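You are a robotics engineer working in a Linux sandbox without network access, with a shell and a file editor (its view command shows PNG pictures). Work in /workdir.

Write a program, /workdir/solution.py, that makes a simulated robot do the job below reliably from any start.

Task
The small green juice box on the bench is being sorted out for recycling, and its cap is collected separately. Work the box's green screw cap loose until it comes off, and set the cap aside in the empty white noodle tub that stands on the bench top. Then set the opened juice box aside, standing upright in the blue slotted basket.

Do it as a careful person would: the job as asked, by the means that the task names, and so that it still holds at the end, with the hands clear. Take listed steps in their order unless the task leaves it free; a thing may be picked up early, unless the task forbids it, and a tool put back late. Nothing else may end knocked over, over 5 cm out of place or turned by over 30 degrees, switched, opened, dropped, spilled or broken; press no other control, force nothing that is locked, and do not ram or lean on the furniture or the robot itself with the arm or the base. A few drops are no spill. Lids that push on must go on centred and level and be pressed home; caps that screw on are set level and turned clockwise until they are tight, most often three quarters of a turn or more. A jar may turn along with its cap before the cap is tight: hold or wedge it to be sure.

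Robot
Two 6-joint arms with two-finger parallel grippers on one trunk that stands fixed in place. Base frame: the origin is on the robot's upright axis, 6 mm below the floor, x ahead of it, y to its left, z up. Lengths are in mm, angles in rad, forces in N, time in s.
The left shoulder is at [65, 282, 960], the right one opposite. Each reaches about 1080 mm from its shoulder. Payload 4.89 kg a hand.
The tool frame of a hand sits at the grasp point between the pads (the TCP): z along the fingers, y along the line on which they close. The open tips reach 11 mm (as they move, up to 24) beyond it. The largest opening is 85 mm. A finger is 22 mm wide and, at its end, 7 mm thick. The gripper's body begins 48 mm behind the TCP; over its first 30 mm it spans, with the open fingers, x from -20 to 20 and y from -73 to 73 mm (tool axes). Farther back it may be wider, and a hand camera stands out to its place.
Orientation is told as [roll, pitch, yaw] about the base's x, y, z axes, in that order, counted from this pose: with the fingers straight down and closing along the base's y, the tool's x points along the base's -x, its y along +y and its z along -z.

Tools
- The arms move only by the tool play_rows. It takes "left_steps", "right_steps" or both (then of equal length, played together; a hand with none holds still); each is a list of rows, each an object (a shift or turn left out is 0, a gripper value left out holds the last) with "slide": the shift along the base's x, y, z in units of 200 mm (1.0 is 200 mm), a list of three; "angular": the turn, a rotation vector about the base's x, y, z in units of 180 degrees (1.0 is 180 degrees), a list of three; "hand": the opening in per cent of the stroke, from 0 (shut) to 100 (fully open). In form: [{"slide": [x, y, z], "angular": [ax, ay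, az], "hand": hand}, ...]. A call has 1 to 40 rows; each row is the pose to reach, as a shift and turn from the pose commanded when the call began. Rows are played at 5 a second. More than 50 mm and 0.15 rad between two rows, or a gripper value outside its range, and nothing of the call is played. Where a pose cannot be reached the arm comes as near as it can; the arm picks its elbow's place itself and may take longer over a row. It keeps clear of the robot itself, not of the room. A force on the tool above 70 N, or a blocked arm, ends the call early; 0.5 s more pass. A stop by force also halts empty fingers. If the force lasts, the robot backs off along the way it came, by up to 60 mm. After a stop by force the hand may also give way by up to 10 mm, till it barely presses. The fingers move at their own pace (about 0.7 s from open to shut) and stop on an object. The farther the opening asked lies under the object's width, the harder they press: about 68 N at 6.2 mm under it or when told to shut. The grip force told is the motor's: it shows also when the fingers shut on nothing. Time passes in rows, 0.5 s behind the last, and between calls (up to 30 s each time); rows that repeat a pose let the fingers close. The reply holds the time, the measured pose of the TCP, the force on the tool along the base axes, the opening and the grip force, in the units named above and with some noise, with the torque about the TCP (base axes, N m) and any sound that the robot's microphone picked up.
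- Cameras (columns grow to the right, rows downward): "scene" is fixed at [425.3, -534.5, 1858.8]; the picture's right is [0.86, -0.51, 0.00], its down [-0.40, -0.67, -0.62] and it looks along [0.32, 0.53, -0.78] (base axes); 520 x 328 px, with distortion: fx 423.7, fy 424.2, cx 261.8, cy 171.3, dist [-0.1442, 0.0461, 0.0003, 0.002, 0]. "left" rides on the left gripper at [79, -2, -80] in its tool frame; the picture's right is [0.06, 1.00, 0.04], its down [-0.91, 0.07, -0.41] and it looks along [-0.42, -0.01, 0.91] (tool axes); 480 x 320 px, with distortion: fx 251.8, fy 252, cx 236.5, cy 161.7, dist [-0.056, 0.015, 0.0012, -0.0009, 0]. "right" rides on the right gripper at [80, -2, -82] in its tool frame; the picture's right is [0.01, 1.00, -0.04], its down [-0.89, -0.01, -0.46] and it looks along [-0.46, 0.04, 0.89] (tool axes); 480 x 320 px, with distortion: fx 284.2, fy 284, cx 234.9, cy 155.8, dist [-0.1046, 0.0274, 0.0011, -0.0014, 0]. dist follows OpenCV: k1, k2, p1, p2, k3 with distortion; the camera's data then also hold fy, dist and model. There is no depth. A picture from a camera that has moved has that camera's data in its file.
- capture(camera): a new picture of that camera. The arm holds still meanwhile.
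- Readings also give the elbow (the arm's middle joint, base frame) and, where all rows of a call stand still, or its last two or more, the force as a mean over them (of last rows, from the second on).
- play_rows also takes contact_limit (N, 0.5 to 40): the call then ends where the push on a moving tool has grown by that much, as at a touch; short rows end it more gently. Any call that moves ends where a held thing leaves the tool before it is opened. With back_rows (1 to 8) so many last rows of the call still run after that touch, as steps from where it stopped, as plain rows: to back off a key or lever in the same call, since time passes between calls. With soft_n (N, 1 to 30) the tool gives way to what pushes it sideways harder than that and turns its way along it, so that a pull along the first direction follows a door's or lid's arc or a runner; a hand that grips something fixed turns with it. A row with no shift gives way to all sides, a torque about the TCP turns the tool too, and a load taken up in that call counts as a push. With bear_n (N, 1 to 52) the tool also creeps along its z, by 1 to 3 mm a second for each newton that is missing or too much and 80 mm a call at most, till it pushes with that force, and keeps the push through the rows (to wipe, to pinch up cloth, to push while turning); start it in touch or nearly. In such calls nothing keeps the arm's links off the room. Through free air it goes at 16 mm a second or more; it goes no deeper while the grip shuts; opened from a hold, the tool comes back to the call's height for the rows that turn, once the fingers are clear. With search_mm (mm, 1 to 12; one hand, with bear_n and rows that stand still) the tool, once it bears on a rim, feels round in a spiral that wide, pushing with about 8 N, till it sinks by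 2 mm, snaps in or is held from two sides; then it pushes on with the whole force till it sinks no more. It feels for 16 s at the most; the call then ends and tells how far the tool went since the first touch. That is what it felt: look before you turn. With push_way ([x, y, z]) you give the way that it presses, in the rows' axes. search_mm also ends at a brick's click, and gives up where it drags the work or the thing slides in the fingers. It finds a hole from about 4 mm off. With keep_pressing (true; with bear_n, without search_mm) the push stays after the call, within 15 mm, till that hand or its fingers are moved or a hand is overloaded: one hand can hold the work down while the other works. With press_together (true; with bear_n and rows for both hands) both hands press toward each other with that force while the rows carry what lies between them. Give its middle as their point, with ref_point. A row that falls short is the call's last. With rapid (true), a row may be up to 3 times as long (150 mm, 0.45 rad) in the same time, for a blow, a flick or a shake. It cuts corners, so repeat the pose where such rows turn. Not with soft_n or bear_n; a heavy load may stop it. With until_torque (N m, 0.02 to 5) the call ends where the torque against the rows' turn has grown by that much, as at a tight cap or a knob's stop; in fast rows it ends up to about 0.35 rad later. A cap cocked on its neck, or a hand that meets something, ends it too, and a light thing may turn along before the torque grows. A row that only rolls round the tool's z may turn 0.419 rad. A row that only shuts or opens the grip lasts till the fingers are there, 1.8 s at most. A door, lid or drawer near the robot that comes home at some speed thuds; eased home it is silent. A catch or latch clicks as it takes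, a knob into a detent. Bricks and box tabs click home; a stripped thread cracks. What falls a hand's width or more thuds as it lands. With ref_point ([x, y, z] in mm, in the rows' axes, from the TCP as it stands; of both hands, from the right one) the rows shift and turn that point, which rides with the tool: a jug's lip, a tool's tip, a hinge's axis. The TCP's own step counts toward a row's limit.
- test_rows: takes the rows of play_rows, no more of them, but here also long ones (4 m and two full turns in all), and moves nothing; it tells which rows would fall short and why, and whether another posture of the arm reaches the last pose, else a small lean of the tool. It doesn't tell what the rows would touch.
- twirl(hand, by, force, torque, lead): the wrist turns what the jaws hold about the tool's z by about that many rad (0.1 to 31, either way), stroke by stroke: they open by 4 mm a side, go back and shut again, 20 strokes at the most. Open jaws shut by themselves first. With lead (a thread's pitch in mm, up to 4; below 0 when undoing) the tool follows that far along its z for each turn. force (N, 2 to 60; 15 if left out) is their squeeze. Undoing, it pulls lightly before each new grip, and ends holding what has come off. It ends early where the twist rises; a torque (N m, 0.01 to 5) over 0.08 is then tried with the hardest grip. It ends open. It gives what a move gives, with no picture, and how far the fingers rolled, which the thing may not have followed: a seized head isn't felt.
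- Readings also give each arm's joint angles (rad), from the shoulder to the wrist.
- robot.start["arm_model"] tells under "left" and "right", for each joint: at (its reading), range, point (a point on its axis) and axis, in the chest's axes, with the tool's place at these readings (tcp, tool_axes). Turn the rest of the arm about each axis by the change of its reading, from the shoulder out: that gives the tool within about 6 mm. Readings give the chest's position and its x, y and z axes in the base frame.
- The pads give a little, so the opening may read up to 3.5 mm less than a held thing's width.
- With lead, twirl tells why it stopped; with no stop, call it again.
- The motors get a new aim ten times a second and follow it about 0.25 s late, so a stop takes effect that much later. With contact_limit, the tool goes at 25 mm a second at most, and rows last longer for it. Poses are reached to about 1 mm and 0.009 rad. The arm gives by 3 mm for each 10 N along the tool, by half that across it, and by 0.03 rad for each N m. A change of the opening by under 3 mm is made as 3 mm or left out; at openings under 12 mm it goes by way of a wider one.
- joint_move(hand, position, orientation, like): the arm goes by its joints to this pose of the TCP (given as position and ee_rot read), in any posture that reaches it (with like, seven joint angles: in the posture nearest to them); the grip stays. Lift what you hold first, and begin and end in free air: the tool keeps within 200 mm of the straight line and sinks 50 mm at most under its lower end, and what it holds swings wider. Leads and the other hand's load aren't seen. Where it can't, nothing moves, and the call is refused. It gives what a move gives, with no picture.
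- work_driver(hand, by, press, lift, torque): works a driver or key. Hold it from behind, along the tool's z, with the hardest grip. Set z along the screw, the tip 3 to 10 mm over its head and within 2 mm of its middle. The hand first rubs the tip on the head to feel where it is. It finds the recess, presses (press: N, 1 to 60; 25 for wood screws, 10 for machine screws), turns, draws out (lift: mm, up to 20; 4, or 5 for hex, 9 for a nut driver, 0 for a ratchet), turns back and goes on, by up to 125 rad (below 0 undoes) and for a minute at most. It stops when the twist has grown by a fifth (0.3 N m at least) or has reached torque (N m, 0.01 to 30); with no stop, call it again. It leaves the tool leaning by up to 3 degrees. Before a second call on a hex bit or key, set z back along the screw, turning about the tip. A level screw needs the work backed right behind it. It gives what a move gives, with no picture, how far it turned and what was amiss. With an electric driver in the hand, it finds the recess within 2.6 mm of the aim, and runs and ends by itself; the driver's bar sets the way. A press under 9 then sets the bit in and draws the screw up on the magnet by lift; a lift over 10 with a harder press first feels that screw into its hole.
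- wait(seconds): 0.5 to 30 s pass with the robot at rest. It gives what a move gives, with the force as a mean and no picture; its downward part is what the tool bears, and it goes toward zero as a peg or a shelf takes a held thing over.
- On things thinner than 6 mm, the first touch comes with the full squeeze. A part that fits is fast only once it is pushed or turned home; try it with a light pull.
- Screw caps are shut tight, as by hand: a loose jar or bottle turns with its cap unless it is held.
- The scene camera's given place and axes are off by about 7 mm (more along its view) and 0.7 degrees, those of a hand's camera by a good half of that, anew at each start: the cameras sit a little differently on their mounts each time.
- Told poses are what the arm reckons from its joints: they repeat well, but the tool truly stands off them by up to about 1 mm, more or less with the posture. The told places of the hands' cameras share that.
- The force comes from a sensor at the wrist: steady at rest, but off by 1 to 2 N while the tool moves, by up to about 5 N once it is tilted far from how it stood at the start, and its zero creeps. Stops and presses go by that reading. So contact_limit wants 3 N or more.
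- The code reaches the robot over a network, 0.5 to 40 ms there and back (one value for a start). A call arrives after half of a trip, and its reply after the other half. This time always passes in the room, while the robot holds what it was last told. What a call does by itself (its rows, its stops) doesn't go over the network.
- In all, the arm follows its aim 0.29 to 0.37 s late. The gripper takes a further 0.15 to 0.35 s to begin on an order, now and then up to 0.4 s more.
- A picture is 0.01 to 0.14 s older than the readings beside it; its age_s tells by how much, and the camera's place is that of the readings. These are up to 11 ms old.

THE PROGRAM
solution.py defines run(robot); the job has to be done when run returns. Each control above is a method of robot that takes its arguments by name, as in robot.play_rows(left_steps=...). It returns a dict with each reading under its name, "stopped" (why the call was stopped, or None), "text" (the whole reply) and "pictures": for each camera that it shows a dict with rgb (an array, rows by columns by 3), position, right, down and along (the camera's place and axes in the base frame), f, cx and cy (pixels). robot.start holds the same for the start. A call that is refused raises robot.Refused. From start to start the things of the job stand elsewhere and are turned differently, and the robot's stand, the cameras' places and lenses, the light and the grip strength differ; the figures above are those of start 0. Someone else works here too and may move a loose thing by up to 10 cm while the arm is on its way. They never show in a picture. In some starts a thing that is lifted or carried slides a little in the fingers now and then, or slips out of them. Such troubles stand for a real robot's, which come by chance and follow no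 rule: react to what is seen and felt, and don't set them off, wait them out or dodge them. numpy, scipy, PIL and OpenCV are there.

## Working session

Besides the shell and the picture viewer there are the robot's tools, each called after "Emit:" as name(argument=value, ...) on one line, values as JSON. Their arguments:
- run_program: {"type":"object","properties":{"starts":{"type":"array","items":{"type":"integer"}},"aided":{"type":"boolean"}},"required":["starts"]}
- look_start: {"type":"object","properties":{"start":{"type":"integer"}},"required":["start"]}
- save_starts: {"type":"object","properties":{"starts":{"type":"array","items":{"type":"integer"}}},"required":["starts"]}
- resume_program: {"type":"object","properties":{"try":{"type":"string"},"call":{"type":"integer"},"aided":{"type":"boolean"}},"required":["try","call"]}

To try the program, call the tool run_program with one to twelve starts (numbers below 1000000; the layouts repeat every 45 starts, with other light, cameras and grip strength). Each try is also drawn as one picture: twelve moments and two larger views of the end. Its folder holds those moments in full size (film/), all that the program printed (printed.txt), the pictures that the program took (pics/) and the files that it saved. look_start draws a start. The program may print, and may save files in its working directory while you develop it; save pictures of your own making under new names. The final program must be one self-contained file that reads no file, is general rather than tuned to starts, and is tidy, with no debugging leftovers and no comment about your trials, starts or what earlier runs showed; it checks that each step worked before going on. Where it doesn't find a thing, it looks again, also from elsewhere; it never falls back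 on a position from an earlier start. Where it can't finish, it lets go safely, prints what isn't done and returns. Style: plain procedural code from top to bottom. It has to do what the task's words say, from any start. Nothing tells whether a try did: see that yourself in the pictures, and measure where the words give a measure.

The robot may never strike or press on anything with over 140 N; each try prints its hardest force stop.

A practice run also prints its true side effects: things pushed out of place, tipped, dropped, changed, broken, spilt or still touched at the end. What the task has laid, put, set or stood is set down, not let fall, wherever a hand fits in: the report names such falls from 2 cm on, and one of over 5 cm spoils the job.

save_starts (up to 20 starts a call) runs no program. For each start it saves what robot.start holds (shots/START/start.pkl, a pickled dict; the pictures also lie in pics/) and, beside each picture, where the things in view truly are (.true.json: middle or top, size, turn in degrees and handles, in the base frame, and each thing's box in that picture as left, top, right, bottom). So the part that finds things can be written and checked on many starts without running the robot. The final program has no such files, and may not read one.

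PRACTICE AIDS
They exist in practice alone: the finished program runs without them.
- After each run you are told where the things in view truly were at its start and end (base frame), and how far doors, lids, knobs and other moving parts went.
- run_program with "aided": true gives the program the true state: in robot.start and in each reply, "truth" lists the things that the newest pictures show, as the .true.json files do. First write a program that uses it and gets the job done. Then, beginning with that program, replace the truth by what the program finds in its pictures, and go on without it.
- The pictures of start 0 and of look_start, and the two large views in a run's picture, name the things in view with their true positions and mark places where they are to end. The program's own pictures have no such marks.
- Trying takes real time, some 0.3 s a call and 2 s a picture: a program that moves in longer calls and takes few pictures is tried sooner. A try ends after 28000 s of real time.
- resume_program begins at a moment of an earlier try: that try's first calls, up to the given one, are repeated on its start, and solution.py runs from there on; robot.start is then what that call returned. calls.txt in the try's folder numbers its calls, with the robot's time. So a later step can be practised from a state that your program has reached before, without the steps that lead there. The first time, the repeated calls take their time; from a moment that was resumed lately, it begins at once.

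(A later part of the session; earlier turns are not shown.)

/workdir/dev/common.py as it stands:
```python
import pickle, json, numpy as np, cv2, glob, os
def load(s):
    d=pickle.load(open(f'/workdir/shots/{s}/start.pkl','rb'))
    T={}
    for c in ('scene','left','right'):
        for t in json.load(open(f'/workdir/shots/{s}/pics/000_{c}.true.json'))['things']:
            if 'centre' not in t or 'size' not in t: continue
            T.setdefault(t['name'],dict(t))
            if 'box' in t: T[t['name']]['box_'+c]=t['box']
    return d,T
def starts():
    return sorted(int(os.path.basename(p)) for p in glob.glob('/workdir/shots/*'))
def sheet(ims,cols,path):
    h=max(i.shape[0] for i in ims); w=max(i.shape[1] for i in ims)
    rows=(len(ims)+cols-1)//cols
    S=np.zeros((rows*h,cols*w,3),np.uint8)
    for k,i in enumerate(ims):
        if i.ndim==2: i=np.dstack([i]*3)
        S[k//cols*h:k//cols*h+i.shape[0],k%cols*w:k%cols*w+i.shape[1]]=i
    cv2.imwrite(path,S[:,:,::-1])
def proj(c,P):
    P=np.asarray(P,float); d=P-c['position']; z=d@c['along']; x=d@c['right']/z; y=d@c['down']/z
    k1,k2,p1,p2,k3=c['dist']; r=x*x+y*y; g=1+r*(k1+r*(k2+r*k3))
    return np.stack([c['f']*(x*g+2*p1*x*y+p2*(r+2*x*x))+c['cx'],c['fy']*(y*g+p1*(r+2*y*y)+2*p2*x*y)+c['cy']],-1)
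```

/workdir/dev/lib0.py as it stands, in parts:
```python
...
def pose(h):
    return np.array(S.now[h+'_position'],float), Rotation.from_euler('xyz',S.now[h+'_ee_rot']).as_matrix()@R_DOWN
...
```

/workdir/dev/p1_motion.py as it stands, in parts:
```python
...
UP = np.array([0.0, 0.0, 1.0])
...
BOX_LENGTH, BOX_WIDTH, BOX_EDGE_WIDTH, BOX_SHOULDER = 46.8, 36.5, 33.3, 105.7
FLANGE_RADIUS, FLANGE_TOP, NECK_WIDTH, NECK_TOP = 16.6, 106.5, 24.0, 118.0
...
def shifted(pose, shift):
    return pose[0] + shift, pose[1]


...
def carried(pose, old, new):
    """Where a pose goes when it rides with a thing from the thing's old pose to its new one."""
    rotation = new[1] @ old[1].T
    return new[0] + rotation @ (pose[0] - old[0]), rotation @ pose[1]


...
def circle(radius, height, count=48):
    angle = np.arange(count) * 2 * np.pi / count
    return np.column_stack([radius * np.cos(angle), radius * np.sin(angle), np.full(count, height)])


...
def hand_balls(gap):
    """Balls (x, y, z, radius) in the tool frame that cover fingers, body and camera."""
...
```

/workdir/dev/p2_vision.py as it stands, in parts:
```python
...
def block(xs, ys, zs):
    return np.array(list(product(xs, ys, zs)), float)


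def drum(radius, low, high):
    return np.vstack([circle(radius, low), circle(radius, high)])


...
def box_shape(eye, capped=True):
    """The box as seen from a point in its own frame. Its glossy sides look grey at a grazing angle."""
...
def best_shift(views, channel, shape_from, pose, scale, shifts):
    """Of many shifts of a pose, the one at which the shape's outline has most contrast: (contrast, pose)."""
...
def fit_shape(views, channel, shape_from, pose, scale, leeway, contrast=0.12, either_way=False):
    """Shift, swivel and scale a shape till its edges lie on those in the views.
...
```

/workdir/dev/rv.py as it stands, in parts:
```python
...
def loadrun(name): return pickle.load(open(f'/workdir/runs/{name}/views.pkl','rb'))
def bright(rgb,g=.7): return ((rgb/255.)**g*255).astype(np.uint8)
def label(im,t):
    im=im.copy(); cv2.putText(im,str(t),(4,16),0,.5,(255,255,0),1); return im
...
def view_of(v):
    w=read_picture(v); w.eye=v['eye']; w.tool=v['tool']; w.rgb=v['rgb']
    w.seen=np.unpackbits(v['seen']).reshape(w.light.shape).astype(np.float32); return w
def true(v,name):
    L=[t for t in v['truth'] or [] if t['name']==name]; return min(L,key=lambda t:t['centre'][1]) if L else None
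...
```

```bash
cd /workdir/dev && cat p3_plan.py
```

```text
# ---------------------------------------------------------------- choosing poses and grasps

def grasp_room(job, hand, poses, gap):
    """The least room along the poses of a grasp, not counting the box or the other arm."""
    return room(supposing(job, box=None), hand, poses, gap, with_arm=False).min()


def view_pairs(job, hand, target, distance):
    """Pairs of poses, side by side, from which a hand's camera looks down on a point; best first."""
    eye, along = job.mount[hand]
    outward, now = heading(target - shoulder(hand)), tool_pose(job, hand)
    options = []
    for stretch, lean, angle, roll in product((1, 1.25, 1.55, 1.9), (0, 15, 30, 45), range(-100, 101, 20), (0, 180)):
        axes, far = pointing(outward + angle, lean, roll), distance * stretch
        sight = axes @ along
        pair = [(target - far * sight - axes @ eye + s * 0.2 * far * axes[:, 1], axes) for s in (-1, 1)]
        slant = np.degrees(np.arccos(min(-sight[2], 1)))
        if slant < 50 and room(job, hand, pair, OPEN, with_arm=False).min() > 22:
            rays = np.concatenate([np.linspace(target, p + axes @ eye, 24) for p, _ in pair])
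            hidden = 1 - ramp(distance_to_vessel(job, "basket", rays).min(), 0, 30)
            twist = np.ptp(arm_postures(hand, [now, pair[0]])[1])
            options.append((max(slant, 22) + 40 * stretch + 4 * twist + 150 * hidden, pair))
    return sorted(options, key=lambda option: option[0])


def box_sides(job, box):
    """The four ways to come at a standing box: (azimuth, width between the fingers), broad faces first."""
    yaw, scale = heading(box[1][:, 0]), job.scale["box"]
    return [(yaw + angle, width * scale)
            for angle, width in ((0, BOX_WIDTH), (180, BOX_WIDTH), (90, BOX_LENGTH), (270, BOX_LENGTH))]


def spout_point(job, box):
    """How far down the finger tips may go on the box's cap, or on its bare neck."""
    return box[0] + UP * ((CAP_BOTTOM + 2 if job.capped else FLANGE_TOP + 3) * job.scale["box"])


def tip_grasp(point, axes):
    """The pose with these axes in which the pads close on a cap and reach down just to a point."""
    lean = np.arccos(np.clip(-axes[2, 2], -1, 1))
    low_side = -np.sign(axes[2, 0]) * axes[:, 0]
    toward_corner = 9.0 * min(1.0, lean / 0.8)
    tips = point + UP * (9.0 - toward_corner) * np.sin(lean) - toward_corner * low_side
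    return tips - tip_reach(CAP_WIDTH) * axes[:, 2], axes


def plan_unscrewing(job, box, margin):
    """The left hand's pose on the cap, the right hand's low grasp from the side and its width; or None."""
    outward, point = heading(box[0] - shoulder("left")), spout_point(job, box)
    for first in outward + np.array([-70, -90, -50, -110, -30, -130]):
        stroke = [tip_grasp(point, pointing(first + angle, 0)) for angle in range(-10, 191, 20)]
        stroke += [backed(stroke[0], 45), backed(stroke[-1], 45)]
        if grasp_room(job, "left", stroke, 42) >= margin:
            break
    else:
        return None
    swept, swept_radii, _ = robot_balls("left", stroke, hand_balls(42))
    for azimuth, width in box_sides(job, box):
        hold = backed((box[0] + UP * 53, pointing(azimuth, 62)), 12)
        way = [backed(hold, distance) for distance in (0, 25, 50, 75)]
        if grasp_room(job, "right", way, width + 30) >= margin:
            centres, radii, _ = robot_balls("right", [hold], np.empty((0, 4)))
            if min((cdist(balls, centres[0]) - radii - swept_radii[:, None]).min() for balls in swept) >= 25 + margin:
                return tip_grasp(point, pointing(first, 0)), hold, width
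    return None


def plan_landing(job, box, grasp, width):
    """The roomiest way to stand a held box in the basket: (room, pose over the rim, pose at the floor)."""
    centre, load = job.pose["basket"][0], box_balls(supposing(job, box=box), grasp)
    outward = heading(centre - shoulder("right"))
    height = VESSELS["basket"].height * job.scale["basket"] + 28
    own_roll = arm_postures("right", [grasp])[1][0]
    best = (-np.inf, None, None)
    for azimuth, offset in product(outward + np.array([-35, -22, 5, 18, 35]), (0, 8, 16, 22)):
        ahead = yawed(azimuth)[:, 0]
        swivel = (azimuth - heading(grasp[1][:, 2]) + 180) % 360 - 180
        floor = carried(grasp, box, (centre + offset * ahead + UP * 4, yawed(swivel) @ box[1]))
        if abs(arm_postures("right", [floor])[1][0] - own_roll + np.radians(swivel)) > np.pi:
            continue
        if room(job, "right", [floor], width + 12, load, with_arm=False)[0] <= best[0]:
            continue
        for pull in (0, 25, 50):
            over = shifted(floor, UP * height - pull * ahead)
            free = room(job, "right", [over] + line("right", over, floor), width + 12, load, with_arm=False).min()
            if free > best[0] + 0.5:
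                best = (free, over, floor)
    return best


def plan_lift(job, box, margin):
    """The right hand's grasp from above with which the box fits into the basket: (pose, width) or None."""
    options = []
    for (azimuth, width), lean in product(box_sides(job, box), (12, 17, 22, 27)):
        grasp = box[0] + UP * (BOX_SHOULDER * job.scale["box"] - 14), pointing(azimuth, lean, 180)
        grasp = shifted(grasp, -2 * yawed(azimuth)[:, 0])
        way = [backed(grasp, distance) for distance in (0, 30, 60, 90)] + [shifted(grasp, UP * 40)]
        if grasp_room(job, "right", way, width + 24) >= margin:
            options.append((min(plan_landing(job, box, grasp, width)[0], 14) - 0.3 * (width - BOX_WIDTH), grasp, width))
    merit, grasp, width = max(options, key=lambda option: option[0], default=(0, None, None))
    return (grasp, width) if merit > 0 else None


def workable(job, box, margin):
    """Whether a box placed so can be unscrewed, if that is still to do, and lifted into the basket."""
    return bool(upright(box) and (not job.capped or plan_unscrewing(job, box, margin)) and plan_lift(job, box, margin))


def rank_grasps(job, grasps, gap):
    """Those of some grasps (hand, pose) that have room, the roomiest and most upright first."""
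    options = []
    for hand, grasp in grasps:
        way = [grasp, backed(grasp, 30), backed(grasp, 60), shifted(grasp, UP * 15)]
        free = room(job, hand, way, gap, with_arm=False).min()
        if free > 5:
            lean, twist = np.arccos(min(-grasp[1][2, 2], 1)), abs(arm_postures(hand, [grasp])[1][0])
            options.append((min(free, 22) + 6 * (free > 8) - 11 * lean - 0.7 * twist, hand, grasp))
    return [option[1:] for option in sorted(options, key=lambda option: -option[0])]


def tip_grasps(point, hands):
    return [(hand, tip_grasp(point, pointing(heading(point - shoulder(hand)) + angle, lean, roll)))
            for hand, lean, roll, angle in product(hands, range(0, 61, 10), (0, 180), range(-180, 180, 10))]


def box_grasps(job):
    """The ways to pick the box up, best first, and the width between the fingers."""
    (foot, axes), scale = job.pose["box"], job.scale["box"]
    if upright(job.pose["box"]):
        grasps, width = tip_grasps(spout_point(job, job.pose["box"]), SIDE), CAP_WIDTH if job.capped else NECK_WIDTH
    else:
        width, height = (BOX_LENGTH, 31) if abs(axes[2, 1]) > 0.7 else (BOX_WIDTH, 39)
        middle = np.append((foot + 57 * scale * axes[:, 2])[:2], job.bench + height)
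        grasps = [(hand, (middle, pointing(heading(-axes[:, 2]), lean, roll)))
                  for hand, lean, roll in product(SIDE, (-30, -15, 0, 12, 20, 30, 40), (0, 180))]
    return rank_grasps(supposing(job, box=None), grasps, width * scale + 18), width * scale


def free_spots(job, near):
    """Places on the bare bench, inside its edge and left of the basket, nearest to a point first."""
    spots = np.array([(np.polyval(job.edge, y) + depth, y, job.bench)
                      for depth in range(60, 261, 25) for y in range(-150, 301, 25)])
    clear = distance_to_clutter(job, spots + UP * 20) > 60
    for centre, distance in ((job.pose["tub"][0], 110), (job.pose["basket"][0], 180)):
        clear &= np.linalg.norm((spots - centre)[:, :2], axis=1) > distance
    clear &= spots[:, 1] > job.pose["basket"][0][1]
    return sorted(spots[clear], key=lambda spot: apart(spot, near) - 2 * min(distance_to_edge(job, spot), 135))


def plan_move(job, poses_at, suits):
    """How to carry the box to a free spot, in one of the poses there that suits: (hand, grasp, width, goal)."""
    box, (grasps, width) = job.pose["box"], box_grasps(job)
    for margin, choice in ((24, 6), (17, 40)):
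        for goal in (pose for spot in free_spots(job, box[0]) for pose in poses_at(spot) if grasps):
            for hand, grasp in grasps[:choice]:
                release = carried(grasp, box, goal)
                slack, rolls, _ = arm_postures(hand, [grasp, release])
                if slack[1] < 12 or (upright(box) and abs(rolls[1] - rolls[0]) > 2.6):
                    continue
                if grasp_room(job, hand, [release, backed(release, 50), shifted(release, UP * 40)], width + 18) >= 12:
                    if suits(goal, margin):
                        return hand, grasp, width, goal
                    break
    return None


def plan_better_place(job):
    """A move after which the box stands workable, or else after which it can at least be stood up."""
    axes = job.pose["box"][1]

    def standing(spot):
        if upright(job.pose["box"]):
            return [(spot, yawed(swivel) @ axes) for swivel in (0, 25, -25, 50, -50, 80, -80)]
        return [(spot, yawed(yaw)) for yaw in range(0, 360, 20)]

    def foot_outward(spot):
        swivelled = yawed(180 - heading(axes[:, 2])) @ axes
        return [(np.append(spot[:2] + [57, 0], job.pose["box"][0][2]), swivelled)]

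    plan = plan_move(job, standing, lambda goal, margin: workable(job, goal, margin))
    if plan or upright(job.pose["box"]):
        return plan
    return plan_move(job, standing, lambda *_: True) or plan_move(job, foot_outward, lambda *_: True)


def plan_drop(job):
    """The left hand's deepest pose in the tub at which its fingers can still open."""
    rim = job.pose["tub"][0] + UP * VESSELS["tub"].height * job.scale["tub"]
    depth = 41.5 + 110 * (job.scale["tub"] - 1)
    outward, now = heading(rim - shoulder("left")), tool_pose(job, "left")

    def merit(pose):
        way = [backed(pose, distance) for distance in (0, 40, 80, 125)]
        free = room(supposing(job, tub=None), "left", way, 34, with_arm=False).min()
        return min(free, 25) - 0.1 * np.ptp(arm_postures("left", [now, pose])[1]) - 300 * pose[1][2, 2]

    options = [pointing(outward + angle, lean, roll)
               for lean, angle, roll in product((0, 6, 12), range(-180, 180, 15), (0, 180))]
    return max(((rim + depth * axes[:, 2], axes) for axes in options), key=merit)


def plan_rise(job, low, over, load):
    """Where to raise the box to the basket's rim: over bare bench, well inside its edge."""
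    spots = [low[0]] + list(job.pose["basket"][0] + circle(200, 0, 36))

    def merit(pose):
        top = shifted(pose, UP * (over[0][2] - low[0][2]))
        way = [pose] + line("right", pose, top, 50) + line("right", top, over, 50)
        free = room(job, "right", way, opening(job, "right"), load, with_arm=False).min()
        return 20 * min(free, 20) + min(distance_to_edge(job, pose[0]), 150) - 0.3 * apart(pose[0], low[0])

    return max(((np.append(spot[:2], low[0][2]), axes) for spot, axes in product(spots, (low[1], over[1]))), key=merit)
```

```bash
cd /workdir/dev && cat p4_task.py; cat p5_debug.py; cat build.sh ed.py an.py rv.py
```

```text
# ---------------------------------------------------------------- keeping track of the things

# Stations (x, y, z, azimuth, lean, roll) from which the hands look over the bench, round by round.
STATIONS = [
    {"left": [(570, 420, 1150, -10, 10, 0), (800, 190, 1170, -20, 22, 180), (810, 480, 1190, -5, 22, 180)],
     "right": [(560, -200, 1150, 25, 10, 0), (770, 10, 1160, 5, 25, 180), (830, -210, 1180, -8, 25, 180)]},
    {"left": [(680, 150, 1100, -25, 20, 180), (850, 300, 1120, -15, 28, 180), (720, 620, 1120, 0, 20, 180)],
     "right": [(660, -60, 1100, 5, 20, 180), (830, -30, 1090, 5, 32, 180), (860, -280, 1090, 25, 30, 180)]},
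]
# For each thing: the height of the point that a close view aims at, and the camera's distance from it.
CLOSE_UP = {"box": (110, 190), "tub": (85, 210), "basket": (210, 300), "cap": (10, 220)}


def record(job, name, pose):
    """Note a thing's pose. Of the box's two yaws that look alike, the one nearer to the last is kept."""
    flipped = name in job.pose and upright(pose) and pose[1][:, 0] @ job.pose[name][1][:, 0] < 0
    job.pose[name] = (pose[0], yawed(180) @ pose[1]) if flipped else pose


def survey(job, names):
    """Look over the whole bench for some things, from more places if need be. True if all are seen."""
    views = []
    for stations in STATIONS:
        for hand in SIDE:
            if job.clutter is not None:
                rest(job, OTHER[hand])
            own = [look(job, hand) for *place, azimuth, lean, roll in stations[hand]
                   if travel(job, hand, (np.array(place, float), pointing(azimuth, lean, roll)))]
            if own and job.clutter is None and stations is STATIONS[0]:
                calibrate(job, hand, own)
            views += own
        for name in names:
            leeway = (20, 20, 15 if name == "basket" else 4, 0.2 * (name == "box"), 0.015)
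            fit = find_thing(job, name, views, ((600, -380, job.bench), (1200, 760, job.bench)), leeway, GLIMPSED)
            if not fit:
                break
            record(job, name, fit.pose)
            if name == "basket" and job.clutter is None:
                job.bench = fit.pose[0][2]
        else:
            if job.clutter is None:
                job.edge = find_front_edge(job, views)
                job.clutter = map_clutter(job, views)
            return True
    return False


def refind(job, name, views):
    """Look for a thing round its last place. Returns how far it has moved; infinite if it isn't seen."""
    foot, axes = job.pose[name]
    leeway = [20, 20, 0, 0.2 * (name == "box"), 0]
    if len(views) > 1:
        leeway[2], leeway[4], job.scale[name] = 5, 0.012, 1.0
    ground = np.append(foot[:2], foot[2] if upright(job.pose[name]) else job.bench)
    fit = find_thing(job, name, views, (ground - [170, 170, 0], ground + [170, 170, 0]), leeway, SEEN)
    if not fit:
        return np.inf
    record(job, name, fit.pose)
    job.scale[name] = fit.scale
    return apart(foot, fit.pose[0]) + 40 * np.linalg.norm(turn_vector(job.pose[name][1] @ axes.T))


def close_views(job, hand, name):
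    """Two views of a thing's last place from close by, or what can be had."""
    for _, pair in view_pairs(job, hand, *close_up(job, name))[:6]:
        views = [look(job, hand) for pose in pair if travel(job, hand, pose)]
        if len(views) == 2:
            return views
    return [look(job, hand)]


def close_up(job, name):
    """The point that close views of a thing aim at, and their distance."""
    foot, axes = job.pose[name]
    height, distance = CLOSE_UP[name] if upright(job.pose[name]) else (55, 230)
    return foot + height * axes[:, 2], distance


def locate(job, name, hands=("left", "right")):
    """Measure a thing from close by, following it if it has been moved. True if it was seen."""
    def cost(hand):
        options = view_pairs(job, hand, *close_up(job, name))
        return options[0][0] + 25 * hands.index(hand) if options else np.inf

    for _ in range(4):
        hand = min(hands, key=cost)
        rest(job, OTHER[hand])
        shift = refind(job, name, close_views(job, hand, name))
        if shift < 40:
            return True
        if shift == np.inf and not survey(job, [name]):
            break
    return False


def still_there(job, name, hand):
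    """Check with one more picture that a thing is about where it was, and correct its pose."""
    return refind(job, name, [look(job, hand)]) < 10


def spout_at(job, hand, box, within):
    """Whether a hand's camera sees the open spout of a box with about this pose."""
    fit = fit_shape([look(job, hand, mask_load=False)], "light", spout_shape, box, job.scale["box"], (within, within, 0, 0, 0))
    _log("      spout", _fmt(fit), fit.pose[0] - box[0])
    return fit.support > 0.5 and apart(fit.pose[0], box[0]) < within


# ---------------------------------------------------------------- taking and setting down

def take(job, hand, name, grasp, width, extra, standoff):
    """Go to a grasp, have a last look from just before it, and close. True if the thing is held."""
    planned_for = job.pose[name]
    rest(job, OTHER[hand])
    if not (travel(job, hand, backed(grasp, standoff)) and still_there(job, name, hand)):
        return False
    grasp = carried(grasp, planned_for, job.pose[name])
    set_opening(job, hand, width + extra)
    slide(job, hand, backed(grasp, standoff))
    if approach(job, hand, grasp) and close_on(job, hand, width, 22):
        job.load[hand] = box_balls(job, tool_pose(job, hand)) if name == "box" else CAP_BALLS
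        return True
    let_go(job, hand, width + extra, backed(grasp, standoff))
    return False


def approach(job, hand, grasp):
    """Go the last stretch to a grasp by feel. True unless something stopped the hand well before it."""
    if not slide(job, hand, grasp, 5.0, contact_limit=5):
        return np.linalg.norm(tool_pose(job, hand)[0] - grasp[0]) < 4
    slide(job, hand, backed(tool_pose(job, hand), 2))
    return np.linalg.norm(tool_pose(job, hand)[0] - grasp[0]) < 6


def touch_down(job, hand, pose):
    """Lower what a hand holds toward a pose till it rests. Returns how far above the pose that was."""
    if tool_pose(job, hand)[0][2] < pose[0][2] + 16 or not slide(job, hand, shifted(pose, UP * 14), 5.0, contact_limit=4):
        slide(job, hand, shifted(pose, -UP * 10), 1.5, contact_limit=3)
    return tool_pose(job, hand)[0][2] - pose[0][2]


def let_go(job, hand, gap, clear):
    """Open to a gap, withdraw to a pose that is clear of the thing, and open fully."""
    set_opening(job, hand, gap)
    job.load[hand] = None
    slide(job, hand, clear)
    set_opening(job, hand, OPEN)


def set_box_down(job, hand, ground, width):
    """Lower the box straight down till it rests, which is due at the hand height ground, and let go."""
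    here = tool_pose(job, hand)
    if holds(job, hand, width):
        touch_down(job, hand, shifted(here, UP * (ground - here[0][2])))
    let_go(job, hand, width + 18, backed(tool_pose(job, hand), 60))


def move_box(job, hand, grasp, width, goal):
    """Carry the box to another pose on the bench, low over it unless it has to be swung upright."""
    if not take(job, hand, "box", grasp, width, 18, 60):
        return
    grasp, box = tool_pose(job, hand), job.pose["box"]
    release = carried(grasp, box, goal)
    lift, arrival = (15, 15) if upright(box) == upright(goal) else (95, 55)
    slide(job, hand, shifted(grasp, UP * lift), 6.0)
    arrived = holds(job, hand, width) and travel(job, hand, shifted(release, UP * arrival), level=upright(box))
    job.pose["box"] = goal if arrived else (np.append(tool_pose(job, hand)[0][:2], job.bench), np.eye(3))
    set_box_down(job, hand, (release if arrived else grasp)[0][2], width)


def make_workable(job):
    """Find the box, and stand it up or move it till the next steps have room. True if they have."""
    for _ in range(7):
        if not locate(job, "box", ("left", "right") if job.capped else ("right", "left")):
            return False
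        if workable(job, job.pose["box"], 10):
            return True
        plan = plan_better_place(job)
        if not plan:
            return workable(job, job.pose["box"], 4)
        move_box(job, *plan)
    return False


# ---------------------------------------------------------------- the steps of the job

def find_things(job):
    if not (survey(job, ["basket", "tub", "box"]) and locate(job, "tub", ("left",))):
        return False
    job.bench = job.pose["tub"][0][2]
    return True


def twirl_off(job, start):
    """Undo the cap between the left fingers till a light pull lifts it. True if it came away."""
    width = CAP_WIDTH * job.scale["box"]
    for _ in range(4):
        job.now = job.robot.twirl(hand="left", by=-2 * np.pi, force=30, torque=1.5, lead=-3)
        if not holds(job, "left", width):
            slide(job, "left", (tool_pose(job, "left")[0], start[1]))
            if not close_on(job, "left", width, 22):
                return False
        here = tool_pose(job, "left")
        if not slide(job, "left", backed(here, 16), 2.0, contact_limit=8) or not holds(job, "left", width):
            return True
        slide(job, "left", here)
    return False


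def unscrew_cap(job):
    """Hold the box with the right hand and twirl its cap off with the left. True if the cap is held."""
    box = job.pose["box"]
    on_cap, hold, width = plan_unscrewing(job, box, 10) or plan_unscrewing(job, box, 4)
    rest(job, "right")
    for hand, pose in (("left", on_cap), ("right", hold)):
        if hand == "right":
            set_opening(job, hand, width + 30)
        if not (travel(job, hand, backed(pose, 75)) and still_there(job, "box", "left")):
            return False
    on_cap, hold = carried(on_cap, box, job.pose["box"]), carried(hold, box, job.pose["box"])
    came_off = False
    if approach(job, "right", hold) and close_on(job, "right", width, 16):
        set_opening(job, "left", 42)
        slide(job, "left", backed(on_cap, 25))
        came_off = approach(job, "left", on_cap) and twirl_off(job, on_cap)
    if came_off and holds(job, "left", CAP_WIDTH):
        job.load["left"] = CAP_BALLS
    else:
        let_go(job, "left", 42, (backed(on_cap, 75)[0], tool_pose(job, "left")[1]))
    job.capped = job.load["left"] is None and not spout_at(job, "left", job.pose["box"], 8)
    let_go(job, "right", width + 30, backed(hold, 75))
    return not job.capped


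def open_box(job):
    for _ in range(5):
        if not make_workable(job):
            return False
        if unscrew_cap(job):
            return True
    return False


def cap_in_tub(job):
    """Whether the left camera, from where it is, sees the cap on the tub's floor."""
    floor = job.pose["tub"][0] + UP * 4
    patches = patch_guesses([look(job, "left")], "green", (floor - [80, 80, 0], floor + [80, 80, 0]), 8, 8)
    return any(apart(patch, floor) < VESSELS["tub"].floor for patch in patches)


def lay_cap(job):
    """Take the held cap as deep into the tub as the hand fits, and let it go. True if it is seen there."""
    rest(job, "right")
    if not travel(job, "left", backed(plan_drop(job), 125)):
        return False
    if not still_there(job, "tub", "left"):
        locate(job, "tub", ("left",))
        return False
    drop = plan_drop(job)
    travel(job, "left", backed(drop, 80))
    if slide(job, "left", drop, 4.0, contact_limit=4) and holds(job, "left", CAP_WIDTH):
        too_high = tool_pose(job, "left")[0][2] > drop[0][2] + 8
        slide(job, "left", backed(tool_pose(job, "left"), 80 if too_high else 5))
        if too_high:
            locate(job, "tub", ("left",))
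            return False
    let_go(job, "left", CAP_WIDTH * job.scale["box"] + 6, backed(drop, 125))
    return cap_in_tub(job)


def stow_cap(job):
    for _ in range(8):
        if holds(job, "left", CAP_WIDTH):
            if lay_cap(job):
                return True
            continue
        if job.load["left"] is not None or "cap" not in job.pose:
            job.pose["cap"] = np.append(tool_pose(job, "left")[0][:2], job.bench), np.eye(3)
            let_go(job, "left", 35, backed(tool_pose(job, "left"), 80))
        if not locate(job, "cap"):
            return False
        cap = job.pose["cap"][0]
        if apart(cap, job.pose["tub"][0]) < VESSELS["tub"].floor:
            return True
        grasps = rank_grasps(job, tip_grasps(np.append(cap[:2], job.bench + 3), ["left"]), 45)
        if not grasps:
            return False
        if take(job, "left", "cap", grasps[0][1], CAP_WIDTH * job.scale["box"], 18, 60):
            slide(job, "left", backed(tool_pose(job, "left"), 60))
    return False


def carry_to_basket(job, width):
    """Carry the box that the right hand has just taken into the basket, or else set it down again."""
    grasp, box = tool_pose(job, "right"), job.pose["box"]

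    def box_now():
        return carried(box, grasp, tool_pose(job, "right"))

    def sits_firm():
        return holds(job, "right", width) and spout_at(job, "right", box_now(), 6)

    low = shifted(grasp, UP * 30)
    slide(job, "right", low, 6.0)
    way_back = [low]
    if sits_firm():
        _, over, floor = plan_landing(job, box, grasp, width)
        low = plan_rise(job, low, over, job.load["right"])
        for pose in (low, shifted(low, UP * (over[0][2] - low[0][2]))):
            if not travel(job, "right", pose, level=True):
                break
            way_back = [low]
            if not sits_firm():
                break
        else:
            for _ in range(3):
                centre = job.pose["basket"][0]
                free, over, floor = plan_landing(job, box, grasp, width)
                if free < -2 or not travel(job, "right", over, level=True):
                    break
                if still_there(job, "basket", "right"):
                    over, floor = (shifted(pose, job.pose["basket"][0] - centre) for pose in (over, floor))
                    slide(job, "right", over)
                    early = touch_down(job, "right", floor)
                    if early < 10 or not sits_firm():
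                        job.pose["box"] = carried(box, grasp, floor)
                        let_go(job, "right", width + 12, over)
                        return spout_at(job, "right", job.pose["box"], 12)
                    slide(job, "right", over)
    if holds(job, "right", width):
        travel(job, "right", way_back[0], level=True)
    job.pose["box"] = np.append(box_now()[0][:2], job.bench), box_now()[1]
    set_box_down(job, "right", grasp[0][2], width)
    return False


def stow_box(job):
    for _ in range(6):
        if not (locate(job, "basket", ("right",)) and make_workable(job)):
            return False
        grasp, width = plan_lift(job, job.pose["box"], 10) or plan_lift(job, job.pose["box"], 4)
        if take(job, "right", "box", grasp, width, 24, 85) and carry_to_basket(job, width):
            return True
    return False


def run(robot):
    job = SimpleNamespace(robot=robot, now=robot.start, bench=760.0, edge=None, clutter=None, pose={}, mount={},
                          scale=dict.fromkeys(CLOSE_UP, 1.0), load=dict.fromkeys(SIDE), capped=True)
    for hand in SIDE:
        (place, axes), camera = tool_pose(job, hand), robot.start["pictures"][hand]
        job.mount[hand] = (camera["position"] - place) @ axes, camera["along"] @ axes
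    steps = [(find_things, "finding the things"), (open_box, "unscrewing the cap"),
             (stow_cap, "laying the cap in the tub"), (stow_box, "standing the box in the basket")]
    while steps and steps[0][0](job):
        steps.pop(0)
    if steps:
        print("Not done:", ", ".join(words for _, words in steps))
    for hand in SIDE:
        rest(job, hand)


# ---- development wrappers
import pickle as _pk
np.set_printoptions(suppress=True,precision=1,linewidth=200)
_LOG=[]; _V=[]; _G={}
def _log(*a): _LOG.append(' '.join(str(x) for x in a))
def _fmt(x):
    if isinstance(x,tuple) and len(x)==2 and isinstance(x[1],np.ndarray) and x[1].shape==(3,3):
        return f"<{x[0]} az{heading(x[1][:,2]):.0f} ln{np.degrees(np.arccos(np.clip(abs(x[1][2,2]),0,1))):.0f} x{heading(x[1][:,0]):.0f}>"
    if isinstance(x,tuple): return '('+','.join(_fmt(y) for y in x)+')'
    if isinstance(x,SimpleNamespace): return f"fit{_fmt(x.pose)} s{x.scale:.3f} sup{x.support:.2f} n{x.count}" if hasattr(x,'support') else (f'v{x.id}' if hasattr(x,'id') else '')
    if isinstance(x,list): return '['+','.join(_fmt(y) for y in x[:12])+']'
    if isinstance(x,np.ndarray): return str(x) if x.size<5 else 'arr'
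    if isinstance(x,float): return f'{x:.1f}'
    return str(x)[:70]
_D=[0]
def _wrap(n,extra=None,quiet=False):
    if n not in globals(): return
    f=globals()[n]
    def g(*a,**k):
        job=a[0]
        if hasattr(job,'robot') and 'job' not in _G: _G['job']=job
        i=len(_LOG); _log('  '*_D[0]+f"{job.now['time_s']:.0f}s #{_G['n']} {n}",'' if quiet else ' '.join(_fmt(x) for x in a[1:])); _D[0]+=1
        try: r=f(*a,**k)
        finally: _D[0]-=1
        _LOG[i]+=' -> '+_fmt(r)+(' '+extra(*a) if extra else ''); return r
    globals()[n]=g
def _st(job,hand,*a): return f"| at {tool_pose(job,hand)[0]} gap {opening(job,hand)} sq {squeeze(job,hand)} F {job.now[hand+'_wrist_force']}"
for _n in 'spout_at take make_workable plan_better_place survey locate still_there locate_box take_box move_box unscrew_cap open_box stow_cap stow_box stand_up shift_basket plan_shift fetch_cap find_cap cap_in_tub carry_to_basket restore_basket lay_cap make_way find_lying_box plan_stand plan_carry drag_basket pick_up_cap'.split(): _wrap(_n)
for _n in 'approach travel close_on touch_down let_go'.split(): _wrap(_n,_st)
_wrap('twirl_off',lambda job,*a:_st(job,'left')+_st(job,'right'))
_wrap('find_thing',lambda job,n,v,*a:n+_fmt(v)+' all '+str(sorted([(round(float(f.support),2),f.count) for f in _G.get('fits',[])])[::-1][:4]),True)
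_ft=find_thing
def find_thing(*a,**k):
    _G['fits']=[]; return _ft(*a,**k)
def _rec(n):
    f=globals()[n]
    def g(*a,**k):
        r=f(*a,**k); _G.setdefault('fits',[]).append(r); return r
    globals()[n]=g
_rec('fit_near'); _rec('fit_tub')
_look=look
def look(job,hand,*a,**k):
    v=_look(job,hand,*a,**k); v.id=len(_V)-1
    _V[-1].update(tool=v.tool,gap=opening(job,hand),seen=np.packbits(v.seen>.5),load=a[0] if a else None,pose=dict(job.pose),bench=job.bench,scale=dict(job.scale),capped=job.capped)
    return v
class _R:
    def __init__(s,r): s.r=r; s.start=r.start; s.Refused=r.Refused; _G['n']=0
    def __getattr__(s,n):
        def f(**k):
            r=getattr(s.r,n)(**k); _G['n']+=1
            if n=='capture':
                v=dict(r['pictures'][k['camera']]); v.update(camera=k['camera'],truth=r.get('truth')); _V.append(v)
                for t in r.get('truth') or []:
                    if t['name'] in ('juice box','noodle tub','lid') or t['name']=='waste basket' and t['centre'][1]<200:
                        m=f"{t['centre']} z{t.get('foot_top_z')} yaw {t.get('yaw')} tilt {t.get('tilt')}"
                        if _G.get(t['name'])!=m: _G[t['name']]=m; _log('  '*_D[0]+f'TRUE v{len(_V)-1}',t['name'],m)
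            elif r['stopped'] or n=='twirl': _log('  '*_D[0]+f"STOP #{_G['n']}",n,(r['stopped'] or '')[:110],r.get('fingers rolled',''),r['left_joint angles'][-1] if n=='twirl' else '')
            if n!='capture':
                for key in r:
                    if key not in s.start and key not in ('fingers rolled','strokes','stopped','truth') and 'mean' not in key and 'allow a turn' not in key and 'stopped' not in key: _log('  '*_D[0]+f"NOTE #{_G['n']}",key,r[key])
            return r
        return f
_run=run
def run(robot):
    try: _run(_R(robot))
    except Exception:
        import traceback; _log(traceback.format_exc()); print('CRASH',traceback.format_exc()[-300:])
    finally:
        open('log.txt','w').write('\n'.join(_LOG)+'\n')
        j=_G['job']
        for v in _V:
            if 'tool' in v: v['eye']=v['tool'][0]+v['tool'][1]@j.mount[v['camera']][0]
        c=j.clutter
        _pk.dump(dict(V=_V,edge=j.edge,mount=j.mount,clutter=c and dict(origin=c.origin,cell=c.cell,distance=c.distance.astype(np.float16))),open('views.pkl','wb'))
#!/bin/bash
cd /workdir/dev
cat p1_motion.py p2_vision.py p3_plan.py p4_task.py ${1-p5_debug.py} > ../solution.py && python -m py_compile ../solution.py && wc -l ../solution.py
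def sub(f,a,b):
    s=open(f).read(); assert s.count(a)==1,(f,a,s.count(a)); open(f,'w').write(s.replace(a,b))
def swap(f,a,b,new):
    s=open(f).read(); i=s.index(a); j=s.index(b,i+1) if b else len(s); open(f,'w').write(s[:i]+new+s[j:])
import sys,glob,re
for f in sorted(glob.glob(f'/workdir/runs/{sys.argv[1]}*/log.txt'),key=lambda f:int(f.split('start')[1].split('/')[0])):
    L=open(f).read().split('\n'); print('==',f.split('/')[-2],'moves',sum(' move_box' in l for l in L),'unscrew',sum(' unscrew_cap' in l for l in L))
    last={}; ctx=''
    for i,l in enumerate(L):
        s=l.strip(); show=False
        if re.match(r'\d+s #',s): ctx=s.split()[2]
        if '-> False' in s or ('-> None' in s and ctx in('find_thing','plan_better_place')) or s.startswith('NOTE') or 'Error' in s or 'File' in s: show=True
        if s.startswith('STOP') and not (ctx=='touch_down' or 'come off' in s): show=True
        if s.startswith('TRUE'):
            m=re.search(r'tilt (\d+)',s)
            if m and int(m[1])>3: show=True
        if show: print('  ',s[:175])
import sys,time
from common import pickle,glob,sheet,json
exec(''.join(open(f).read() for f in ('p1_motion.py','p2_vision.py','p3_plan.py','p4_task.py')))
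np.set_printoptions(suppress=True,precision=2,linewidth=170)
def loadrun(name): return pickle.load(open(f'/workdir/runs/{name}/views.pkl','rb'))
def bright(rgb,g=.7): return ((rgb/255.)**g*255).astype(np.uint8)
def label(im,t):
    im=im.copy(); cv2.putText(im,str(t),(4,16),0,.5,(255,255,0),1); return im
if __name__=='__main__':
    ims=[]
    for a in sys.argv[1:]:
        n,ids=a.split(':'); V=loadrun(n)['V']
        ims+=[label(bright(V[int(i)]['rgb']),f'{n} v{i}') for i in ids.split(',')]
    sheet(ims,min(3,len(ims)),'../view/b.png')
def view_of(v):
    w=read_picture(v); w.eye=v['eye']; w.tool=v['tool']; w.rgb=v['rgb']
    w.seen=np.unpackbits(v['seen']).reshape(w.light.shape).astype(np.float32); return w
def true(v,name):
    L=[t for t in v['truth'] or [] if t['name']==name]; return min(L,key=lambda t:t['centre'][1]) if L else None
def zoom(rgb,pts,c,Z,size=(240,240),col=(255,0,255),gam=.7):
    M=np.array([[Z,0,size[0]/2-Z*c[0]],[0,Z,size[1]/2-Z*c[1]]])
    if rgb.ndim==2: rgb=np.dstack([rgb]*3)
    im=cv2.warpAffine(bright(rgb,gam),M,size,flags=cv2.INTER_CUBIC)
    for q in pts: cv2.circle(im,tuple(((q-c)*Z+np.array(size)/2).round().astype(int).tolist()),0,col,-1)
    return im
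```

```bash
cd /workdir/dev && cat > s1.py <<'EOF'
from rv import *
ims=[]
for n,ids in (('016_start0',(21,22,28,29,35,41,49,55)),('016_start3',(19,25,26,44))):
    V=loadrun(n)['V']
    for i in ids:
        v=V[i]; t=true(v,'juice box')
        s=''
        if t:
            c=np.array(t['centre']); s=str(((c-v['tool'][0])@v['tool'][1]).round(0))+' t'+str(t.get('tilt'))
        print(n,i,v['camera'],v['gap'],s,t and {k:t[k] for k in t if k not in('name',)})
        ims.append(label(bright(v['rgb'])[120:,90:390],f'{n[4:]} v{i} {s}'))
sheet(ims,4,'../view/b.png')
EOF
python s1.py | cut -c1-260
```

```text
016_start0 21 right 85.2 [ -9.  -1. 114.] t0 {'centre': [816.0, 200.0, 825.0], 'size': [48.0, 38.0, 118.0], 'yaw': -18.0, 'tilt': 0, 'foot_top_z': [766.0, 884.0]}
016_start0 22 right 44.0 [-15.   0.  44.] t1 {'centre': [816.0, 201.0, 839.0], 'size': [48.0, 38.0, 118.0], 'yaw': -19.0, 'tilt': 1, 'foot_top_z': [780.0, 899.0]}
016_start0 28 right 44.4 [-10.   0.  30.] t0 {'centre': [816.0, 200.0, 855.0], 'size': [48.0, 38.0, 118.0], 'yaw': -19.0, 'tilt': 0, 'foot_top_z': [796.0, 914.0]}
016_start0 29 right 44.4 [-10.  -0.  30.] t0 {'centre': [809.0, 57.0, 855.0], 'size': [48.0, 38.0, 118.0], 'yaw': -19.0, 'tilt': 0, 'foot_top_z': [796.0, 914.0]}
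016_start0 35 right 35.2 [-14.   0.  42.] t0 {'centre': [809.0, 58.0, 842.0], 'size': [48.0, 38.0, 118.0], 'yaw': -19.0, 'tilt': 0, 'foot_top_z': [783.0, 901.0]}
016_start0 41 right 34.4 [-11.  -0.  31.] t0 {'centre': [810.0, 59.0, 855.0], 'size': [48.0, 38.0, 118.0], 'yaw': -19.0, 'tilt': 0, 'foot_top_z': [795.0, 914.0]}
016_start0 49 right 34.4 [-18.  -0.  45.] t0 {'centre': [833.0, 36.0, 837.0], 'size': [48.0, 38.0, 118.0], 'yaw': -1.0, 'tilt': 0, 'foot_top_z': [777.0, 896.0]}
016_start0 55 right 34.4 [-11.   0.  29.] t0 {'centre': [833.0, 36.0, 855.0], 'size': [48.0, 38.0, 118.0], 'yaw': -2.0, 'tilt': 0, 'foot_top_z': [796.0, 914.0]}
016_start3 19 right 35.3 [-12.  -0.  31.] t0 {'centre': [713.0, 206.0, 846.0], 'size': [48.0, 38.0, 118.0], 'yaw': -117.0, 'tilt': 0, 'foot_top_z': [787.0, 905.0]}
016_start3 25 right 35.3 [-11.  -0.  30.] t0 {'centre': [714.0, 206.0, 847.0], 'size': [48.0, 38.0, 118.0], 'yaw': -117.0, 'tilt': 0, 'foot_top_z': [788.0, 906.0]}
016_start3 26 right 35.3 [-11.  -1.  31.] t0 {'centre': [804.0, 78.0, 846.0], 'size': [48.0, 38.0, 118.0], 'yaw': -117.0, 'tilt': 0, 'foot_top_z': [787.0, 906.0]}
016_start3 44 right 34.6 [-23.  -0.  56.] t1 {'centre': [805.0, 78.0, 817.0], 'size': [48.0, 38.0, 118.0], 'yaw': -117.0, 'tilt': 1, 'foot_top_z': [758.0, 876.0]}
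```

View /workdir/view/b.png

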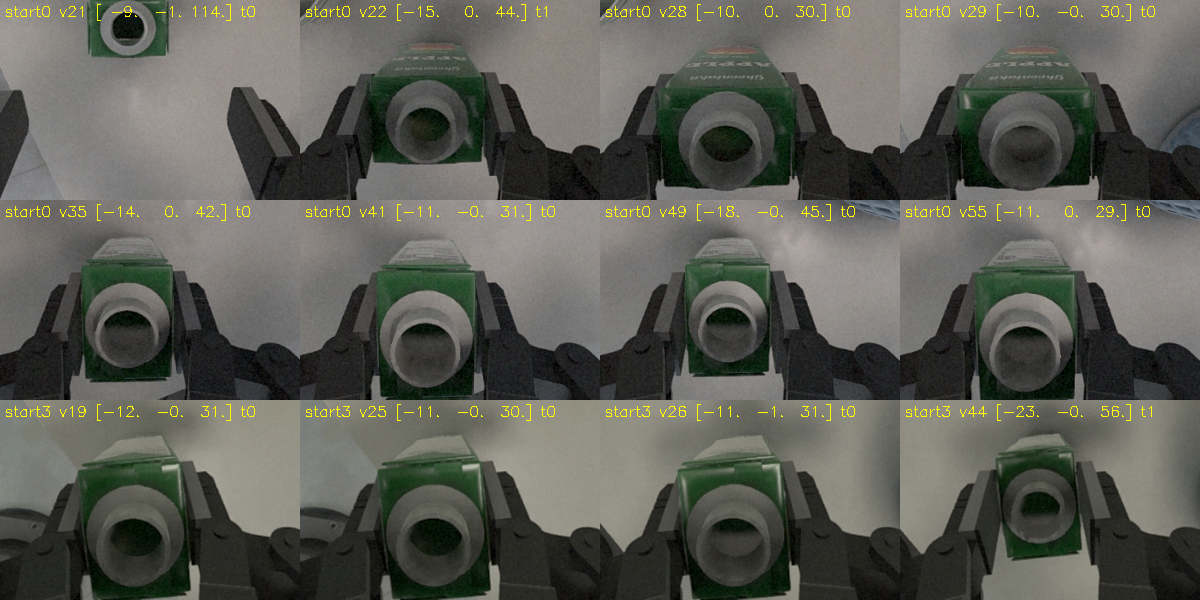

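```bash
cd /workdir/dev && cat > s2.py <<'EOF'
from rv import *
import time
def top_shape(_eye):
    x, y = BOX_LENGTH / 2, BOX_EDGE_WIDTH / 2
    return [(block((-x, x), (-y, y), (BOX_SHOULDER,)), 1), (circle(FLANGE_RADIUS, FLANGE_TOP), 0),(drum(NECK_WIDTH / 2, FLANGE_TOP, NECK_TOP),None)]
for n in ('016_start0','016_start3','016_start1','016_start8','016_start12'):
    V=loadrun(n)['V']
    g=None
    for i,v in enumerate(V):
        if v['camera']!='right' or v['gap']>50 or v['capped']: g=None; continue
        if g is None: g=shifted(v['tool'],-UP*30); box=v['pose']['box']
        now=carried(box,g,v['tool'])
        w=view_of(v)
        w.seen[:]=1
        balls=hand_balls(v['gap']); balls=balls[balls[:,0]<40]
        t=true(v,'juice box'); tz=t['foot_top_z'][0]-now[0][2] if t else np.nan
        sc=v['scale']['box']
        t0=time.time()
        out=[]
        for sh in (top_shape,lambda e:box_shape(e,False)):
            _,p=best_shift([w],'green',sh,now,sc,block(np.arange(-4,5,2),np.arange(-4,5,2),np.arange(-36,5,2)))
            f=fit_shape([w],'green',sh,p,sc,(4,4,10,0.05,0))
            out.append(f"{p[0]-now[0]} {(f.pose[0]-now[0]).round(1)} sup {f.support:.2f} n{f.count}")
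        print(n,i,f'true {tz:.0f}',*out,f'{time.time()-t0:.2f}s')
EOF
python s2.py | cut -c1-220
```

```text
016_start0 22 true -13 [ -2.  -2. -28.] [ -1.5  -1.3 -25.6] sup 0.49 n216 [ -2.  -2. -28.] [ -1.5  -1.3 -25.6] sup 0.49 n216 0.03s
016_start0 28 true 2 [ 0.  0. -2.] [-0.7 -0.2 -1.8] sup 0.57 n232 [ 0.  0. -2.] [-0.7 -0.2 -1.8] sup 0.57 n232 0.03s
016_start0 29 true 2 [ 0.  0. -4.] [-0.5  0.3 -3. ] sup 0.51 n232 [ 0.  0. -4.] [-0.5  0.3 -3. ] sup 0.51 n232 0.03s
016_start0 35 true -12 [ -2.   2. -18.] [ -1.3   1.  -14.8] sup 0.70 n211 [ -2.   2. -18.] [ -1.3   1.  -14.8] sup 0.70 n211 0.03s
016_start0 41 true 0 [ 0.  0. -2.] [-1.3  0.6 -4.6] sup 0.69 n216 [ 0.  0. -2.] [-1.3  0.6 -4.6] sup 0.69 n216 0.03s
016_start0 42 true 0 [-2.  0. -6.] [-1.5  0.3 -5.2] sup 0.75 n213 [-2.  0. -6.] [-1.5  0.3 -5.2] sup 0.75 n213 0.03s
016_start0 43 true 0 [-2.  0. -6.] [-1.4  0.2 -5.1] sup 0.74 n216 [-2.  0. -6.] [-1.4  0.2 -5.1] sup 0.74 n216 0.03s
016_start0 49 true -16 [ -2.   0. -22.] [ -1.6  -0.7 -20. ] sup 0.72 n208 [ -2.   0. -22.] [ -1.6  -0.7 -20. ] sup 0.72 n208 0.03s
016_start0 55 true 2 [-2.  0. -6.] [-1.3  0.4 -3.9] sup 0.77 n187 [-2.  0. -6.] [-1.3  0.4 -3.9] sup 0.77 n187 0.03s
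016_start0 56 true 1 [-2.  0. -6.] [-1.3  0.4 -3.9] sup 0.74 n186 [-2.  0. -6.] [-1.3  0.4 -3.9] sup 0.74 n186 0.03s
016_start0 57 true 2 [0. 0. 0.] [-1.   0.4 -3.3] sup 0.74 n185 [0. 0. 0.] [-1.   0.4 -3.3] sup 0.74 n185 0.03s
016_start0 58 true -2 [ 0.  0. -4.] [-0.8  0.  -5. ] sup 0.60 n216 [ 0.  0. -4.] [-0.8  0.  -5. ] sup 0.60 n216 0.03s
016_start3 19 true -1 [ 0.  0. -2.] [-0.7 -0.6 -2.3] sup 0.73 n204 [ 0.  0. -2.] [-0.7 -0.6 -2.3] sup 0.73 n204 0.03s
016_start3 25 true 0 [ 0.  0. -2.] [-0.4 -0.7 -2.1] sup 0.75 n205 [ 0.  0. -2.] [-0.4 -0.7 -2.1] sup 0.75 n205 0.03s
016_start3 26 true -1 [ 0.  0. -2.] [-0.5 -0.6 -2.2] sup 0.73 n206 [ 0.  0. -2.] [-0.5 -0.6 -2.2] sup 0.73 n206 0.03s
016_start3 32 true -1 [-2. -2. -8.] [-0.7 -1.3 -4.2] sup 0.71 n210 [-2. -2. -8.] [-0.7 -1.3 -4.2] sup 0.71 n210 0.03s
016_start3 38 true 1 [-2. -2. -4.] [-1.5 -0.9 -1.2] sup 0.70 n197 [-2. -2. -4.] [-1.5 -0.9 -1.2] sup 0.70 n197 0.03s
016_start3 44 true -28 [  0.   0. -30.] [ -0.4  -1.  -30.8] sup 0.77 n206 [  0.   0. -30.] [ -0.4  -1.  -30.8] sup 0.77 n206 0.03s
016_start3 50 true 1 [ 0. -2. -2.] [-0.5 -1.5 -1.1] sup 0.74 n195 [ 0. -2. -2.] [-0.5 -1.5 -1.1] sup 0.74 n195 0.03s
016_start1 19 true -2 [-2.  2. -4.] [-1.9  1.2 -2.3] sup 0.78 n212 [-2.  2. -4.] [-1.9  1.2 -2.3] sup 0.78 n212 0.03s
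016_start1 20 true -2 [-2.  0. -2.] [-2.3 -0.5 -1.9] sup 0.75 n212 [-2.  0. -2.] [-2.3 -0.5 -1.9] sup 0.75 n212 0.03s
016_start1 26 true -1 [ 0.  0. -2.] [-0.8  0.5 -2.6] sup 0.72 n212 [ 0.  0. -2.] [-0.8  0.5 -2.6] sup 0.72 n212 0.03s
016_start1 32 true -0 [ 0.  0. -2.] [-0.7  0.7 -2.4] sup 0.74 n212 [ 0.  0. -2.] [-0.7  0.7 -2.4] sup 0.74 n212 0.03s
016_start1 33 true -1 [ 0.  0. -2.] [-0.7  0.7 -2.3] sup 0.74 n212 [ 0.  0. -2.] [-0.7  0.7 -2.3] sup 0.74 n212 0.03s
016_start1 34 true -0 [ 0.  0. -2.] [-0.6  0.7 -1.9] sup 0.75 n214 [ 0.  0. -2.] [-0.6  0.7 -1.9] sup 0.75 n214 0.03s
016_start1 35 true -0 [-2.  2. -8.] [-1.1  1.1 -4.2] sup 0.68 n211 [-2.  2. -8.] [-1.1  1.1 -4.2] sup 0.68 n211 0.03s
016_start8 22 true 2 [0. 0. 0.] [-0.7  0.9 -1.8] sup 0.75 n208 [0. 0. 0.] [-0.7  0.9 -1.8] sup 0.75 n208 0.03s
016_start8 23 true 2 [-2.  0. -4.] [-1.1  0.3 -2.3] sup 0.72 n206 [-2.  0. -4.] [-1.1  0.3 -2.3] sup 0.72 n206 0.03s
016_start8 24 true 2 [ 0.  0. -2.] [-1.1  0.2 -2.7] sup 0.70 n207 [ 0.  0. -2.] [-1.1  0.2 -2.7] sup 0.70 n207 0.03s
016_start8 25 true 2 [-2.  0. -4.] [-1.4  0.4 -3.1] sup 0.69 n207 [-2.  0. -4.] [-1.4  0.4 -3.1] sup 0.69 n207 0.03s
016_start12 22 true 0 [-2.  4. -6.] [-1.   2.4 -2.6] sup 0.77 n202 [-2.  4. -6.] [-0.9  2.3 -2.5] sup 0.82 n152 0.03s
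016_start12 23 true 1 [-2.  0. -2.] [-2.7  0.9 -3.2] sup 0.66 n202 [-2.  0. -2.] [-2.4  0.8 -2.9] sup 0.68 n152 0.03s
016_start12 24 true 1 [-2.  0. -2.] [-2.7  0.7 -2.9] sup 0.71 n203 [-2.  0. -2.] [-2.4  0.6 -2.8] sup 0.74 n152 0.03s
016_start12 30 true 1 [ 0. -2. -2.] [-0.3 -2.  -2.5] sup 0.76 n202 [ 0. -2. -2.] [-0.3 -2.  -2.5] sup 0.76 n202 0.03s
016_start12 31 true 1 [ 0. -2. -4.] [-0.2 -1.9 -2.7] sup 0.76 n203 [ 0. -2. -4.] [-0.2 -1.9 -2.7] sup 0.76 n203 0.03s
016_start12 32 true 1 [ 0. -2. -4.] [-0.3 -1.9 -2.8] sup 0.78 n203 [ 0. -2. -4.] [-0.3 -1.9 -2.8] sup 0.78 n203 0.03s
016_start12 33 true 0 [-2. -2. -4.] [-1.6 -1.2 -2.3] sup 0.77 n201 [-2. -2. -4.] [-1.6 -1.2 -2.3] sup 0.77 n201 0.03s
```

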